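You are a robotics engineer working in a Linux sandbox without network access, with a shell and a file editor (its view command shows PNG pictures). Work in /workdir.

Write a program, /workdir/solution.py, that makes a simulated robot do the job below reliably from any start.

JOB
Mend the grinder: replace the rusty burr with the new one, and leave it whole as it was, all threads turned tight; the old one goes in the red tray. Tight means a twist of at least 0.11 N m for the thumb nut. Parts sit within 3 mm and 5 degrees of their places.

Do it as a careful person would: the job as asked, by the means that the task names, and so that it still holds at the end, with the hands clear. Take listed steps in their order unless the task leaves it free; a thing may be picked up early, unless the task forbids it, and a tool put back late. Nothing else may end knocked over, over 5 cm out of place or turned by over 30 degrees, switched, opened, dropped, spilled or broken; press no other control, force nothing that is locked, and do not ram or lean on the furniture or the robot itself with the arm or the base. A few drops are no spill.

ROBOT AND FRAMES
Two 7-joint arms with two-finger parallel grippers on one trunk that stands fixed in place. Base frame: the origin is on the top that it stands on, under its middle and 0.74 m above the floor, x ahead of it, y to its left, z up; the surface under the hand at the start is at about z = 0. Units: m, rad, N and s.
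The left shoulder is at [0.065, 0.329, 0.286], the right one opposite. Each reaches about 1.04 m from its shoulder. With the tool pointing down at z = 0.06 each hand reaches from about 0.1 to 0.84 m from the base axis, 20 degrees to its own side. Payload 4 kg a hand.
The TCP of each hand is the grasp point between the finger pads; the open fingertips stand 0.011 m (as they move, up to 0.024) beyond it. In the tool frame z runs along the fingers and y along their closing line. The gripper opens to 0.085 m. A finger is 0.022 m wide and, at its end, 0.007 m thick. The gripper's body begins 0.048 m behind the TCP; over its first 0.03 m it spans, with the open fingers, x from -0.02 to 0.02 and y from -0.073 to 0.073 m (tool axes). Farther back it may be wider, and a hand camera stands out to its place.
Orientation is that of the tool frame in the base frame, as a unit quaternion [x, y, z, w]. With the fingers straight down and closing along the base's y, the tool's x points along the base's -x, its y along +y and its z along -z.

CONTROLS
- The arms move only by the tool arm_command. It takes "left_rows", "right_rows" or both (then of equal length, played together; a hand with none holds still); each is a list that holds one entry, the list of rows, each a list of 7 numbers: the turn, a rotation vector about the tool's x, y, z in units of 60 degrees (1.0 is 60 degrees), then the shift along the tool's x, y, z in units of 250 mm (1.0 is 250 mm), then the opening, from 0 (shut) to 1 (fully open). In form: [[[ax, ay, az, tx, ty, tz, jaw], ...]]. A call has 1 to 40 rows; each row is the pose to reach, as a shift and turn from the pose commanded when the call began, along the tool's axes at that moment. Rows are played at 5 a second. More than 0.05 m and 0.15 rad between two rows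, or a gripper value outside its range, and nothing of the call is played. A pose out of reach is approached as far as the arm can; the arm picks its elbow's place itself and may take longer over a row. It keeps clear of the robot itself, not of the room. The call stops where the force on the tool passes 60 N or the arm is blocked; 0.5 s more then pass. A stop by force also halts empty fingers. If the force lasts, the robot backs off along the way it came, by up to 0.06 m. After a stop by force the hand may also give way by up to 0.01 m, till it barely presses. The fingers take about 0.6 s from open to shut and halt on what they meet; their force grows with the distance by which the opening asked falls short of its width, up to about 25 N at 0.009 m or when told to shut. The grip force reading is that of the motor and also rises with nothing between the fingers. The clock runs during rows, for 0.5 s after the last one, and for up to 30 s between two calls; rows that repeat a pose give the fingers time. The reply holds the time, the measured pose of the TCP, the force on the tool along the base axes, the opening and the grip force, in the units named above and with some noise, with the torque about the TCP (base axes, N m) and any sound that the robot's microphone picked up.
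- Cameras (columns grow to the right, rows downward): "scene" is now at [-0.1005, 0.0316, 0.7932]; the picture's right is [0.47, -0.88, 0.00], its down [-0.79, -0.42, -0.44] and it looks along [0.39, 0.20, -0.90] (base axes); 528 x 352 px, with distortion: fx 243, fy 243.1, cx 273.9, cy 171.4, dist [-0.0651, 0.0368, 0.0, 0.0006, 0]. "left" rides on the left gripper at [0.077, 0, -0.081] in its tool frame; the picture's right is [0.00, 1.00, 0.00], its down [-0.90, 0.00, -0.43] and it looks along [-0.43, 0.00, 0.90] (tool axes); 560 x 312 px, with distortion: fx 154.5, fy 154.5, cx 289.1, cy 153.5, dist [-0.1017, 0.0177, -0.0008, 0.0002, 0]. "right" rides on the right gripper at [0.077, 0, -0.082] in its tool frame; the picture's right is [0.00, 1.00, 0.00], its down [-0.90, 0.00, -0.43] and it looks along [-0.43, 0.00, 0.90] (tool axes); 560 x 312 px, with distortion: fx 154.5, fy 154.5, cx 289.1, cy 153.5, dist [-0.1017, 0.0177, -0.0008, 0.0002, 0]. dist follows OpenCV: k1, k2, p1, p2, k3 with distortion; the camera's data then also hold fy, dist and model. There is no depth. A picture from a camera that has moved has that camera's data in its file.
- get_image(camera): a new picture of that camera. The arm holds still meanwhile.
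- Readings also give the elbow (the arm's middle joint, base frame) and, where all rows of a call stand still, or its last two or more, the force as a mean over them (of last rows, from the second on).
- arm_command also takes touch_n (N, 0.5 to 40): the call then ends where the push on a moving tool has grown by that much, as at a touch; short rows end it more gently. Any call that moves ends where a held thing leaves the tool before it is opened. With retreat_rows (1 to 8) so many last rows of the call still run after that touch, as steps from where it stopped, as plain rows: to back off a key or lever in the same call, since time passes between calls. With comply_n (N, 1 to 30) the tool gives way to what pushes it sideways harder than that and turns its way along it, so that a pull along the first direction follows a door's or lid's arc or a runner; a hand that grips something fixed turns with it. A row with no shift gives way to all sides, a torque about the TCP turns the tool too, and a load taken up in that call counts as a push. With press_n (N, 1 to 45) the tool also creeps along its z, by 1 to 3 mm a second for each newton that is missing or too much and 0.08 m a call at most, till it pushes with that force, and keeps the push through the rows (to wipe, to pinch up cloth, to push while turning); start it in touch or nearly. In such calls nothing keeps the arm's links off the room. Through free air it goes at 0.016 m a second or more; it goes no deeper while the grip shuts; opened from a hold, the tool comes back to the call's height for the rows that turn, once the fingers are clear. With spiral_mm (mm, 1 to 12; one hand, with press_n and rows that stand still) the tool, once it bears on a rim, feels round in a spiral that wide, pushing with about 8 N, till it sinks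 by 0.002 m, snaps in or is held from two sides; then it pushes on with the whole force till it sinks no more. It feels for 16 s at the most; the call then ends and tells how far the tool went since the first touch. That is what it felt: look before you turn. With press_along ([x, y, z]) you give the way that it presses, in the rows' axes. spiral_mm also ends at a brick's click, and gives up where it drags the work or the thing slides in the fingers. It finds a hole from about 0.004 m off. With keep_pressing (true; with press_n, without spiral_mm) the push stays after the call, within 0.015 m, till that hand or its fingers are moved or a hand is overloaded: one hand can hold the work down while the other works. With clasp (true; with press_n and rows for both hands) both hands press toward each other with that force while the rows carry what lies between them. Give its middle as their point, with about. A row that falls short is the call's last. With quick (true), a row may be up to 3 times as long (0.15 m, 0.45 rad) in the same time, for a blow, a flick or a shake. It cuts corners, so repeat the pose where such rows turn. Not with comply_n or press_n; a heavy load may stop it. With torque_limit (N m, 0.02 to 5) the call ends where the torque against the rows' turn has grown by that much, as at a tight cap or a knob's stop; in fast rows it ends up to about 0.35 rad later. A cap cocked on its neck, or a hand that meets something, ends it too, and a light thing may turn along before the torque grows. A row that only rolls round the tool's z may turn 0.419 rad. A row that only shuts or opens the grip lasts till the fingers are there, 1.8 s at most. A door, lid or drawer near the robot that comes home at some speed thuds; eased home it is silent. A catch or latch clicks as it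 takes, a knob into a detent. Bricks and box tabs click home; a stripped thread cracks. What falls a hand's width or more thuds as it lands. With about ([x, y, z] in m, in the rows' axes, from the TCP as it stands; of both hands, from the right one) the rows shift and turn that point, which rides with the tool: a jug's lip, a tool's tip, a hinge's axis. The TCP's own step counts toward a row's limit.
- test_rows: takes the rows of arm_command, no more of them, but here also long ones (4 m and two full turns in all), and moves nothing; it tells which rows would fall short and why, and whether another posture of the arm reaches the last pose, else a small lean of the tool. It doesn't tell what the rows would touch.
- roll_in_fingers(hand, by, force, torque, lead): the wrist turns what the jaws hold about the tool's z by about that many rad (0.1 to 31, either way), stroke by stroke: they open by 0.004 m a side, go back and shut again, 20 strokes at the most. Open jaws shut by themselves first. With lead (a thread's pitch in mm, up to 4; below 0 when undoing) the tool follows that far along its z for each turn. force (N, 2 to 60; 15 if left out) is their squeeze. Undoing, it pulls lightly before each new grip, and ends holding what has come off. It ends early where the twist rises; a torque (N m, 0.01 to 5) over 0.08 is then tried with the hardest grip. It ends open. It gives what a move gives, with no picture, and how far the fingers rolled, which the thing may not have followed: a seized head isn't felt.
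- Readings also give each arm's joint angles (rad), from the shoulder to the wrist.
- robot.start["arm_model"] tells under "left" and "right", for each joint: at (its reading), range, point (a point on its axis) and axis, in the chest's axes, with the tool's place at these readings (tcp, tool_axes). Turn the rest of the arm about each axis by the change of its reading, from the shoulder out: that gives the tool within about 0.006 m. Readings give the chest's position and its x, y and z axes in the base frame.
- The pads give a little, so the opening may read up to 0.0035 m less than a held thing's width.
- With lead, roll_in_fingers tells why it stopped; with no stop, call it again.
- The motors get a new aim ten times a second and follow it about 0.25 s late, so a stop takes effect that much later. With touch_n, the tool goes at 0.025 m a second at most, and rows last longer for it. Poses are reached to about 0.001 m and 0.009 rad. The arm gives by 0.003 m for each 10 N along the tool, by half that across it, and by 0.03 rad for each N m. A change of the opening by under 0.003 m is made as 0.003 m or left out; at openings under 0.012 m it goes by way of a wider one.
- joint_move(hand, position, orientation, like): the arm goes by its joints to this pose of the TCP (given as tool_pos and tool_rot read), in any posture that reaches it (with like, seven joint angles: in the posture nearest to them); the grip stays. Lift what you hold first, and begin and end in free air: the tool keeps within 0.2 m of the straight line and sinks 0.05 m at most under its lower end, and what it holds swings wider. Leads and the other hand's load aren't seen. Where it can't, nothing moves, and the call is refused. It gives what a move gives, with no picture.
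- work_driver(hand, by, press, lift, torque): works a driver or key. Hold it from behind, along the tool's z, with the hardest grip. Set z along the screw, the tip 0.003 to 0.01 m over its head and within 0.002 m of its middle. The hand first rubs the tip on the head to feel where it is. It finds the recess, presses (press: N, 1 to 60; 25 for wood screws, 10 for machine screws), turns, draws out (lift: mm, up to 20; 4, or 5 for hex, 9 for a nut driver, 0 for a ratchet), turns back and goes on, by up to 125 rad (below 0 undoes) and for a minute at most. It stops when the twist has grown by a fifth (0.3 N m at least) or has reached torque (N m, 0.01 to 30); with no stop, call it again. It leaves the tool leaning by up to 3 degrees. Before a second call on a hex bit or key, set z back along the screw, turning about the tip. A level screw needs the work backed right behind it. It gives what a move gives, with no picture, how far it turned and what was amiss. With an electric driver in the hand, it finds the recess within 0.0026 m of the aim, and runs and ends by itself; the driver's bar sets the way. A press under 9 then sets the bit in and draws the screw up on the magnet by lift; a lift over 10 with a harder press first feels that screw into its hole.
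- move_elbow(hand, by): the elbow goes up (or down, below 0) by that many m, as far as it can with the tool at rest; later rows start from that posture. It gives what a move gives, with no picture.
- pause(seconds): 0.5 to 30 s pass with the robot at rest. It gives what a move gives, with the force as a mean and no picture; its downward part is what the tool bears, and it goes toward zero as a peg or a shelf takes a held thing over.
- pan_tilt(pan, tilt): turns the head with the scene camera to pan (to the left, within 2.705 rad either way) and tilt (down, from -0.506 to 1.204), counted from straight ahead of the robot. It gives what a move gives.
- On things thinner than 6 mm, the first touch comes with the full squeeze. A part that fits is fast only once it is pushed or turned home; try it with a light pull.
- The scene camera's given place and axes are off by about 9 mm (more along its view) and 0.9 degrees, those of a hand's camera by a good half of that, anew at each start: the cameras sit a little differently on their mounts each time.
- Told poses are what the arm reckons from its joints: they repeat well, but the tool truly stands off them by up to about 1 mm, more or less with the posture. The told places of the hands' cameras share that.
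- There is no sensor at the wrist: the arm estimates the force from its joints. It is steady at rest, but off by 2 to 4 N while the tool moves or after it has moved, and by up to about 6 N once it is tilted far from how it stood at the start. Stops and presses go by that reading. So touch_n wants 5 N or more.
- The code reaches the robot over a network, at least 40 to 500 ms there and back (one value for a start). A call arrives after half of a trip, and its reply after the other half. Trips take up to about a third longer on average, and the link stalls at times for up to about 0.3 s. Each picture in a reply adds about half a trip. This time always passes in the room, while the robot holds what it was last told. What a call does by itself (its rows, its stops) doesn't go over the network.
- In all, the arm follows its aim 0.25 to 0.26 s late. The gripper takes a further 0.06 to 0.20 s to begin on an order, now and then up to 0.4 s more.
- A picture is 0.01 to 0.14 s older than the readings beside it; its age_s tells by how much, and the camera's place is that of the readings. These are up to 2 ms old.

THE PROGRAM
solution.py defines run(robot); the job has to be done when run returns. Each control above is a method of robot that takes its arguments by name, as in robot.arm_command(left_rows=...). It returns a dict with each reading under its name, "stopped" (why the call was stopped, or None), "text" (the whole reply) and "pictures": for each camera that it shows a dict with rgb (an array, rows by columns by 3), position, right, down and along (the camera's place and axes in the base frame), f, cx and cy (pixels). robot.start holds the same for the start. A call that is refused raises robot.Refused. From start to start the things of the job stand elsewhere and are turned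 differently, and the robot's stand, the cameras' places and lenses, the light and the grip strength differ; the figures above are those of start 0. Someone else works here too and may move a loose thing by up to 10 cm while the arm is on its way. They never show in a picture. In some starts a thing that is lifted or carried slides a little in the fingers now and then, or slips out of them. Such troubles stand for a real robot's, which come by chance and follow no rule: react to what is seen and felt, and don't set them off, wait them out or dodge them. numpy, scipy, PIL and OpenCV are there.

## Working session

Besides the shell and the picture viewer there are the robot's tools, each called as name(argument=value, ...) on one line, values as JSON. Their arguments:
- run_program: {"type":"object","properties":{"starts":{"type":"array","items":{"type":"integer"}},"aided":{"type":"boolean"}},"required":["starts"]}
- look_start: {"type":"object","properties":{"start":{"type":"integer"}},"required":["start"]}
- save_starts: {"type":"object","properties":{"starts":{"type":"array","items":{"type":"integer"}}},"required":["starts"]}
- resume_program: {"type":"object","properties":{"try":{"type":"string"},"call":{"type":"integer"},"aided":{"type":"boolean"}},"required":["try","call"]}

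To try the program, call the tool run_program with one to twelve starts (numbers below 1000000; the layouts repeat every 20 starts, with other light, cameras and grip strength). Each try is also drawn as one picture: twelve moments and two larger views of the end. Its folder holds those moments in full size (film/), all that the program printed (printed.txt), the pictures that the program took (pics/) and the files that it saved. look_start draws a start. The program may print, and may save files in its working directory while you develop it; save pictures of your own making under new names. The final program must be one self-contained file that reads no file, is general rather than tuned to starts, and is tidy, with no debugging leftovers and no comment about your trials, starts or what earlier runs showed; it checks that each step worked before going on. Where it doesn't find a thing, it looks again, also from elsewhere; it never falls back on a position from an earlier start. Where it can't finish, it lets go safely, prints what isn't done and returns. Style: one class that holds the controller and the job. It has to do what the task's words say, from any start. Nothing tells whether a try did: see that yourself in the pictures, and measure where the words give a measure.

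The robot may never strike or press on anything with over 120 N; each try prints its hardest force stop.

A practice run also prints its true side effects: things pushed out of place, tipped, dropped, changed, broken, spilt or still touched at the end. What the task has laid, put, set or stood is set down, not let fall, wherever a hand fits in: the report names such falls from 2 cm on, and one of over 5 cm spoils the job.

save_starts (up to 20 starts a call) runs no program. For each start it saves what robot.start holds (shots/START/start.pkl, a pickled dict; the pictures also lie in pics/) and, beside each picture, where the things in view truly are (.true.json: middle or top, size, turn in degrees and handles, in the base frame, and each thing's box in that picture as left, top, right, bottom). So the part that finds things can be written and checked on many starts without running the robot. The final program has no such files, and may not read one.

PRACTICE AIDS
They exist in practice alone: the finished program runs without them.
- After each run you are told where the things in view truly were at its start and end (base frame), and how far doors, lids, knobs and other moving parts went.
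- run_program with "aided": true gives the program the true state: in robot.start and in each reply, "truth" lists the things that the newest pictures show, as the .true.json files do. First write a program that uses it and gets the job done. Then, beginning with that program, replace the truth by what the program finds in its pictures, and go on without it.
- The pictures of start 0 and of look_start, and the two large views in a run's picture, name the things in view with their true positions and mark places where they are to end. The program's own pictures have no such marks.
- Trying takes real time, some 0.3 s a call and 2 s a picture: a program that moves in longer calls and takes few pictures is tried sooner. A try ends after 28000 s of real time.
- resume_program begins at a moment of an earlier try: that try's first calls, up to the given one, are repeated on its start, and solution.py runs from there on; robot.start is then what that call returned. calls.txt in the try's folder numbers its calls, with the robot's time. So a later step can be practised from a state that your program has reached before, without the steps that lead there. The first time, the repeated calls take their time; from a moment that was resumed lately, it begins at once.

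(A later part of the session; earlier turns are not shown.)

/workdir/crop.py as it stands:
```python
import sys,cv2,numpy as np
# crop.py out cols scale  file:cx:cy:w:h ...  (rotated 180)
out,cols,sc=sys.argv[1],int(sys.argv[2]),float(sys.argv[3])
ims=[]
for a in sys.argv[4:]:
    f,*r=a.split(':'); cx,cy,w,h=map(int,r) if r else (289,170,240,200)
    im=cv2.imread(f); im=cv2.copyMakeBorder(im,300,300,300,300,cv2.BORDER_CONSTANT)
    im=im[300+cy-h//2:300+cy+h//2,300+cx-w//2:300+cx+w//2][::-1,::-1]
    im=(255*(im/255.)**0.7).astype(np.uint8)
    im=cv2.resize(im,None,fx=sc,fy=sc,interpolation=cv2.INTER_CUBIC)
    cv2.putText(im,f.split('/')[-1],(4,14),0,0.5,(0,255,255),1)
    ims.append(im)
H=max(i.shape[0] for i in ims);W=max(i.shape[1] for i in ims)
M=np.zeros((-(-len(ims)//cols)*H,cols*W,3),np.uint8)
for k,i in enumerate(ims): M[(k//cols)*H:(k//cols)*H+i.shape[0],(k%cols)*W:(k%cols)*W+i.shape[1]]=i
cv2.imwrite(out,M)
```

View /workdir/pics/m1.png

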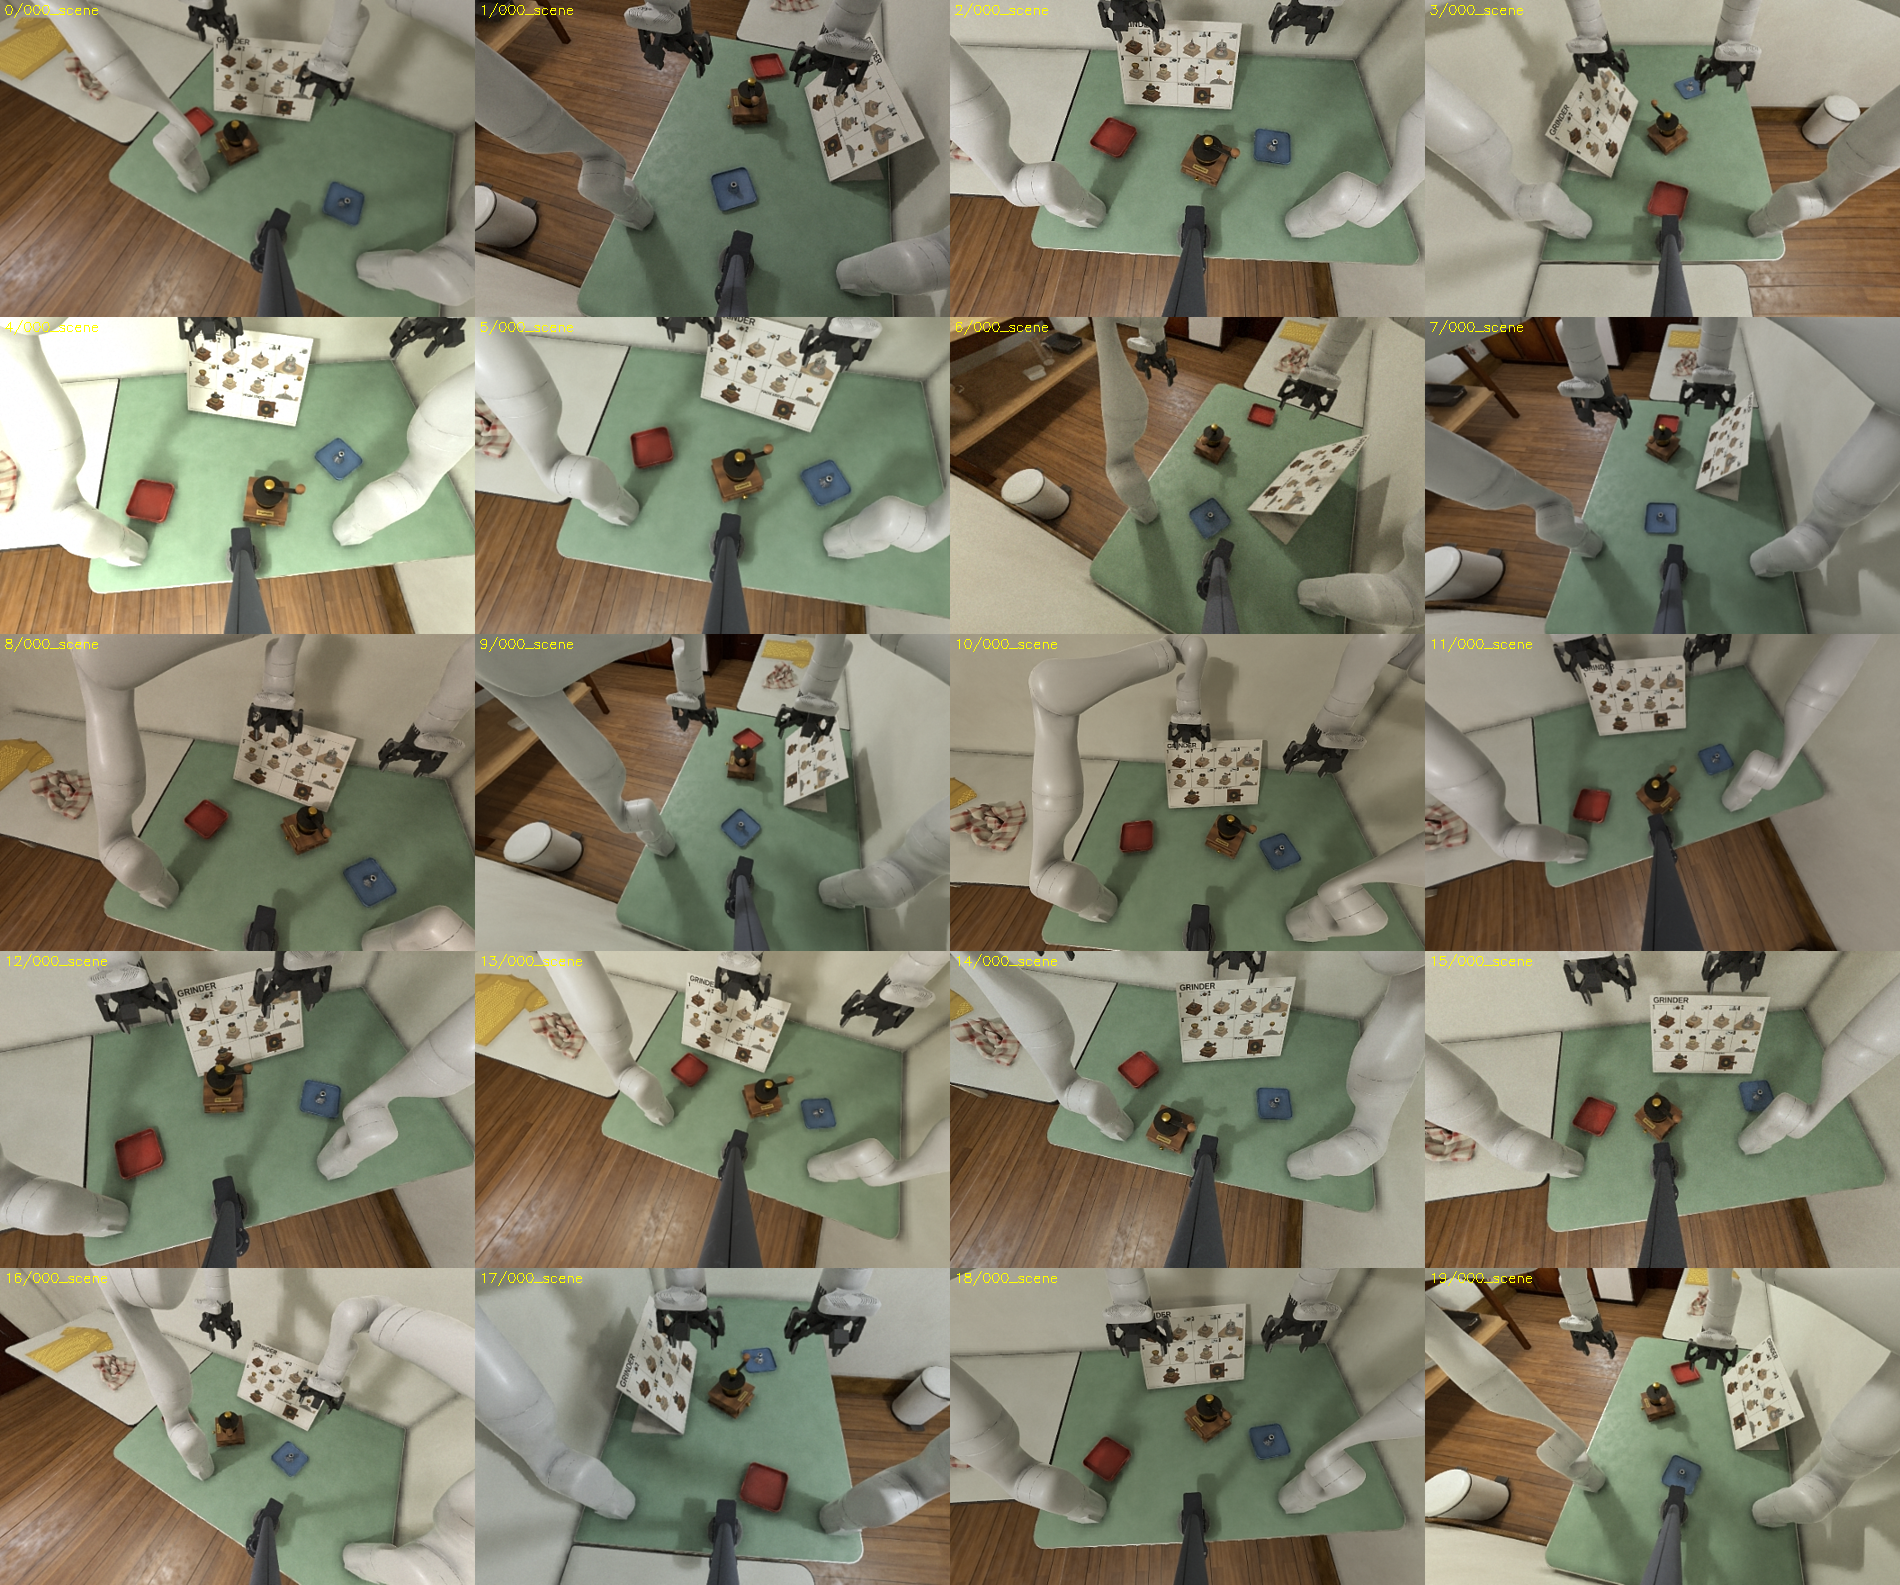

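View /workdir/pics/m2.png

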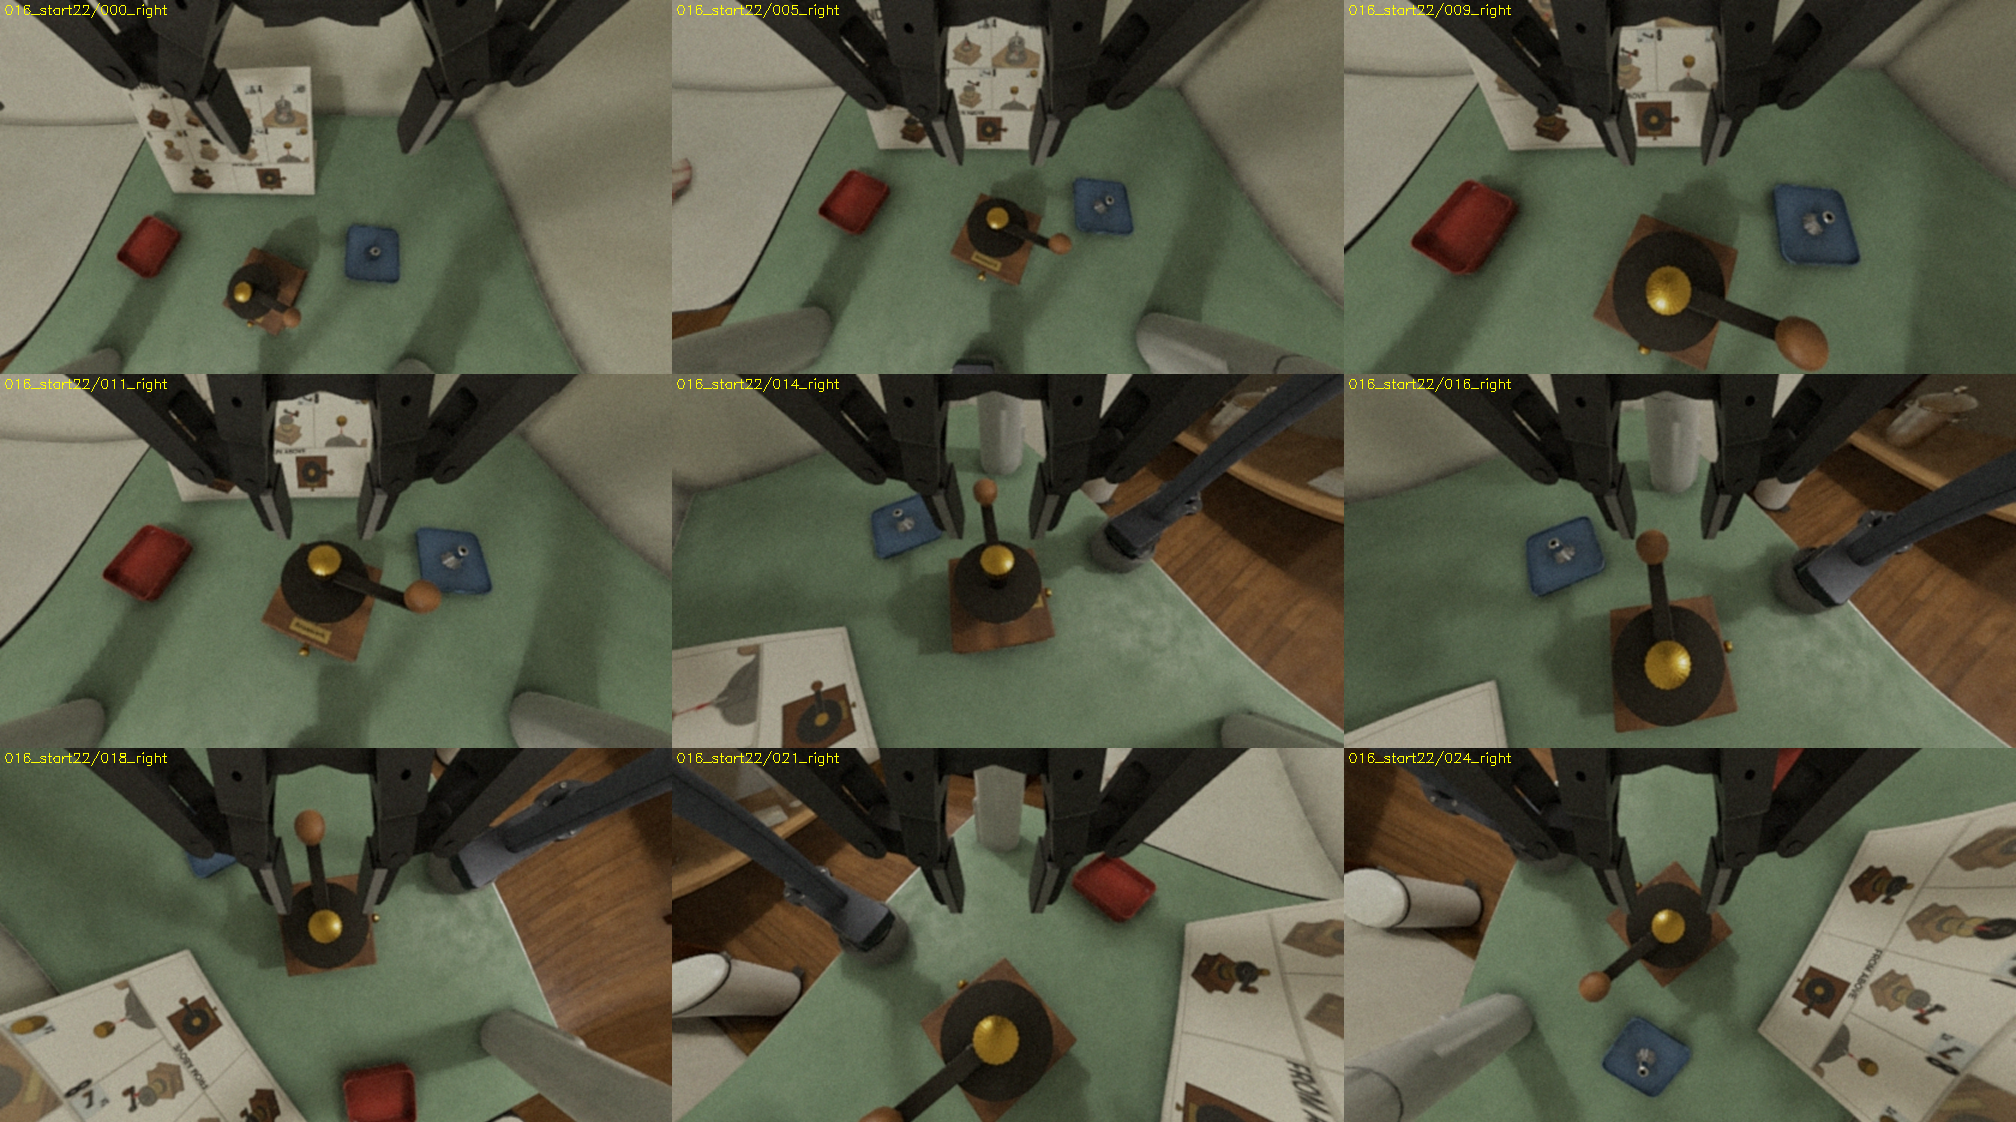

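```bash
cd /workdir && ls runs/013_start10/pics/*right.png | wc -l; ls runs/015_start10/pics/*right.png | wc -l; python3 crop.py pics/m1.png 6 1.15 $(for f in $(ls runs/013_start10/pics/*right.png | tail -30); do echo $f:289:150:280:290; done);  python3 crop.py pics/m2.png 6 1.15 $(for f in $(ls runs/015_start10/pics/*right.png | tail -30); do echo $f:289:150:280:290; done)
```

```text
18
13
```

View /workdir/pics/m1.png

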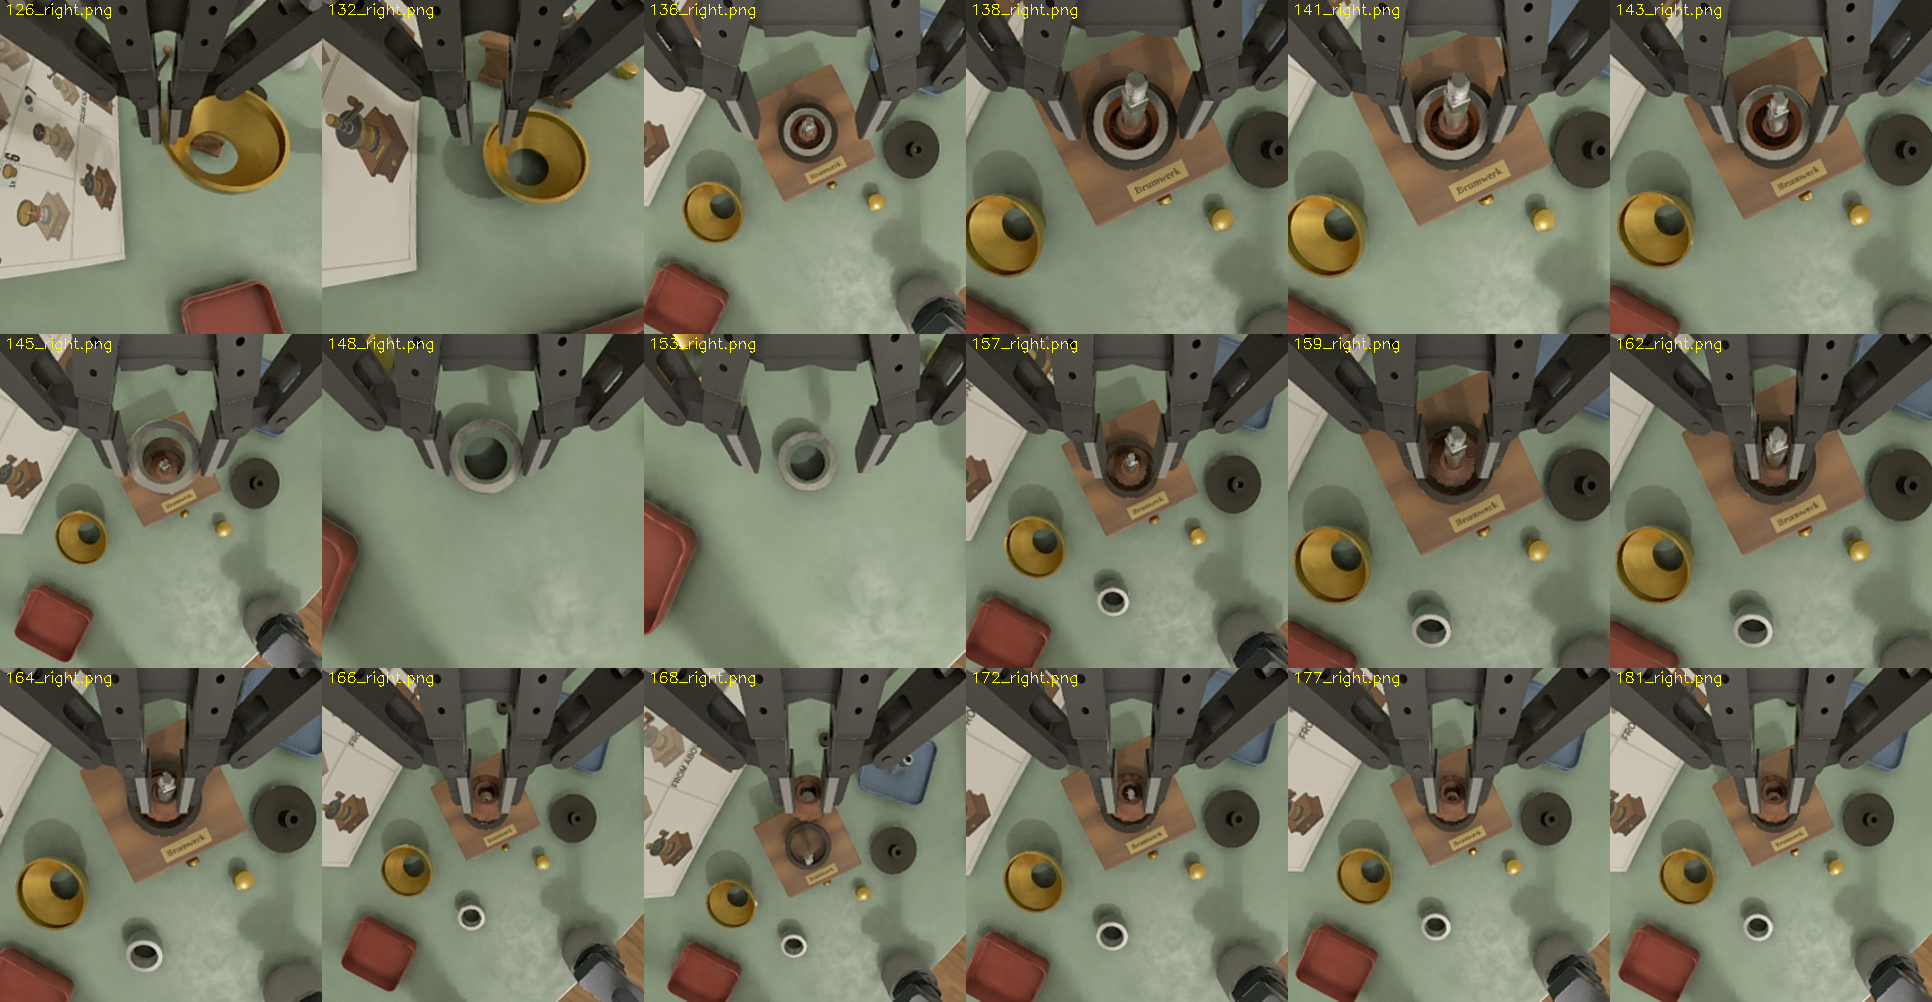

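View /workdir/pics/m2.png

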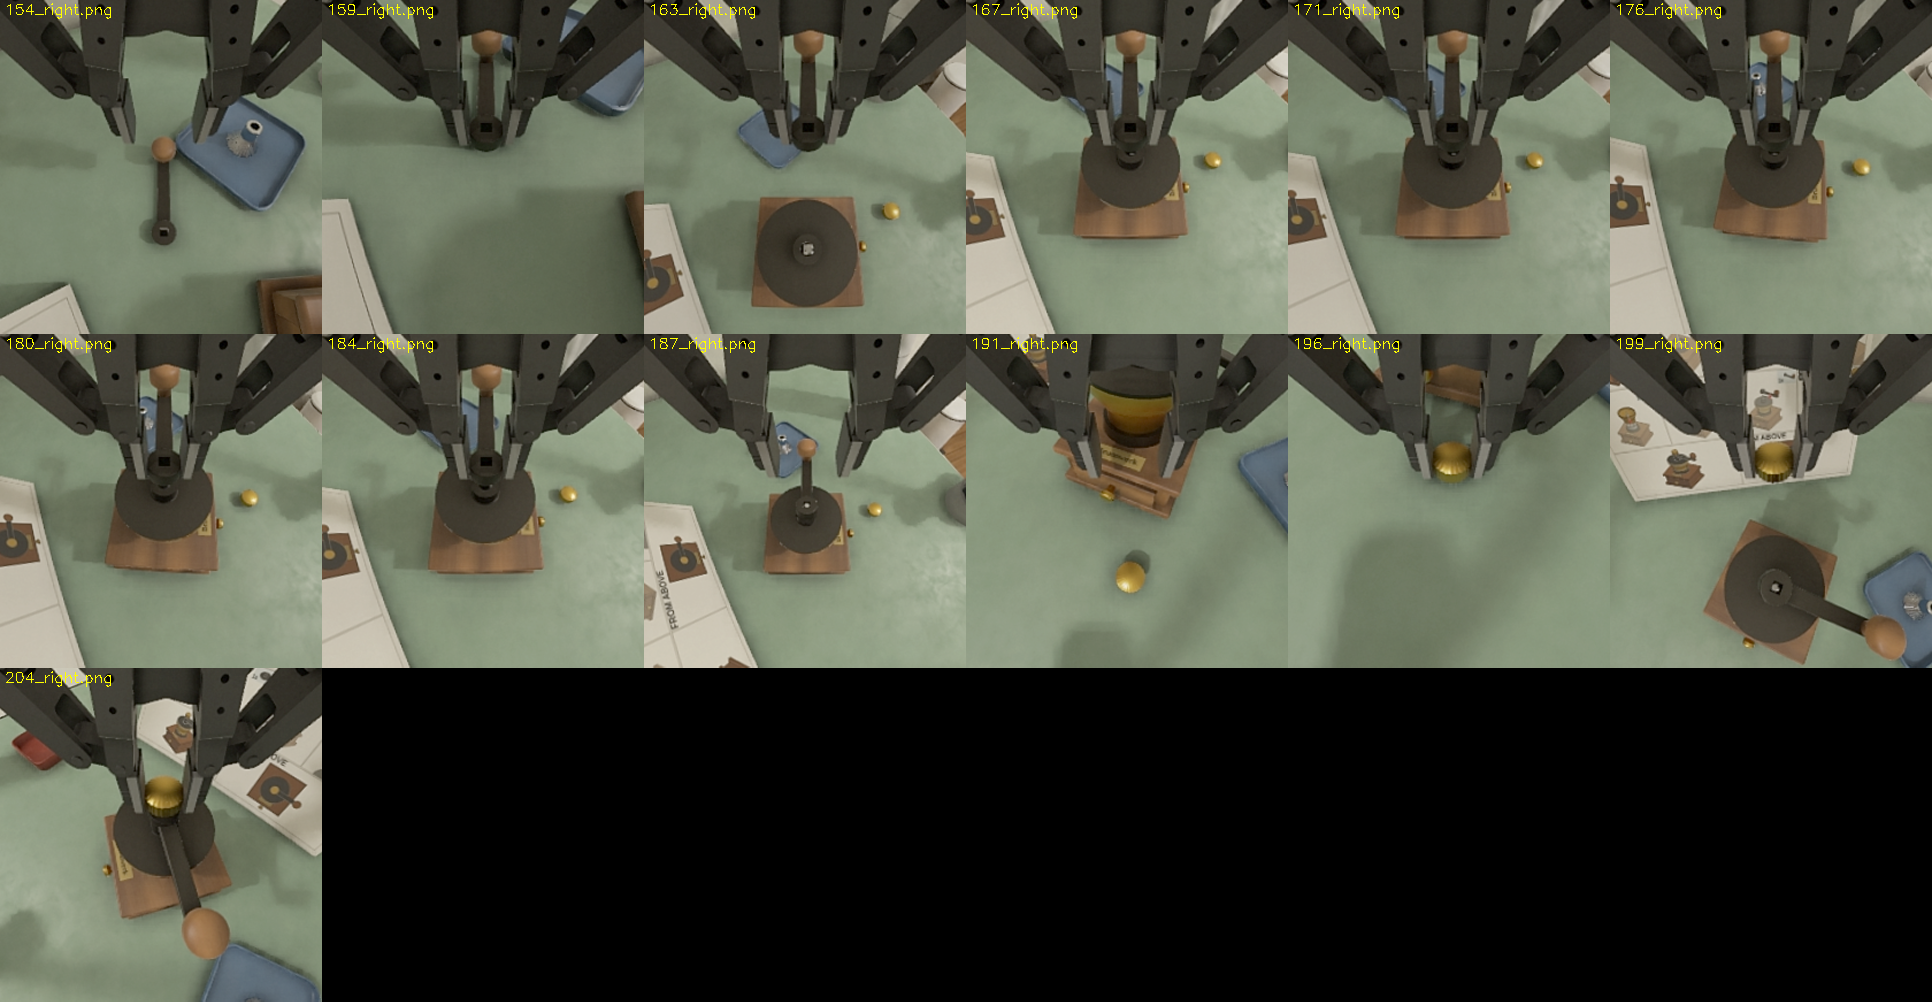

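```bash
cd /workdir && ls runs; grep -l roll_in runs/*/calls.txt; for r in $(grep -l roll_in runs/*/calls.txt | head -4); do echo $r; grep -B1 roll_in $r | cut -c1-200 | head -14; done; grep -h -A3 "roll_in" runs/003*/printed.txt runs/004*/printed.txt | cut -c1-420 | head -30
```

```text
002_start1
003_start2
004_start2
005_start2
006_start2
007_start2
008_start10
009_start10
010_start10
011_start10
012_start10
013_start10
014_start10
015_start10
016_start22
016_start25
016_start30
runs/005_start2/calls.txt
runs/006_start2/calls.txt
runs/007_start2/calls.txt
runs/016_start22/calls.txt
runs/016_start25/calls.txt
runs/005_start2/calls.txt
12 19.0 s get_image
13 89.0 s roll_in_fingers
runs/006_start2/calls.txt
12 19.0 s get_image
13 89.0 s roll_in_fingers
14 164.8 s roll_in_fingers
runs/007_start2/calls.txt
12 19.0 s get_image
13 89.0 s roll_in_fingers
14 164.8 s roll_in_fingers
runs/016_start22/calls.txt
170 340.5 s arm_command
171 347.2 s roll_in_fingers
```

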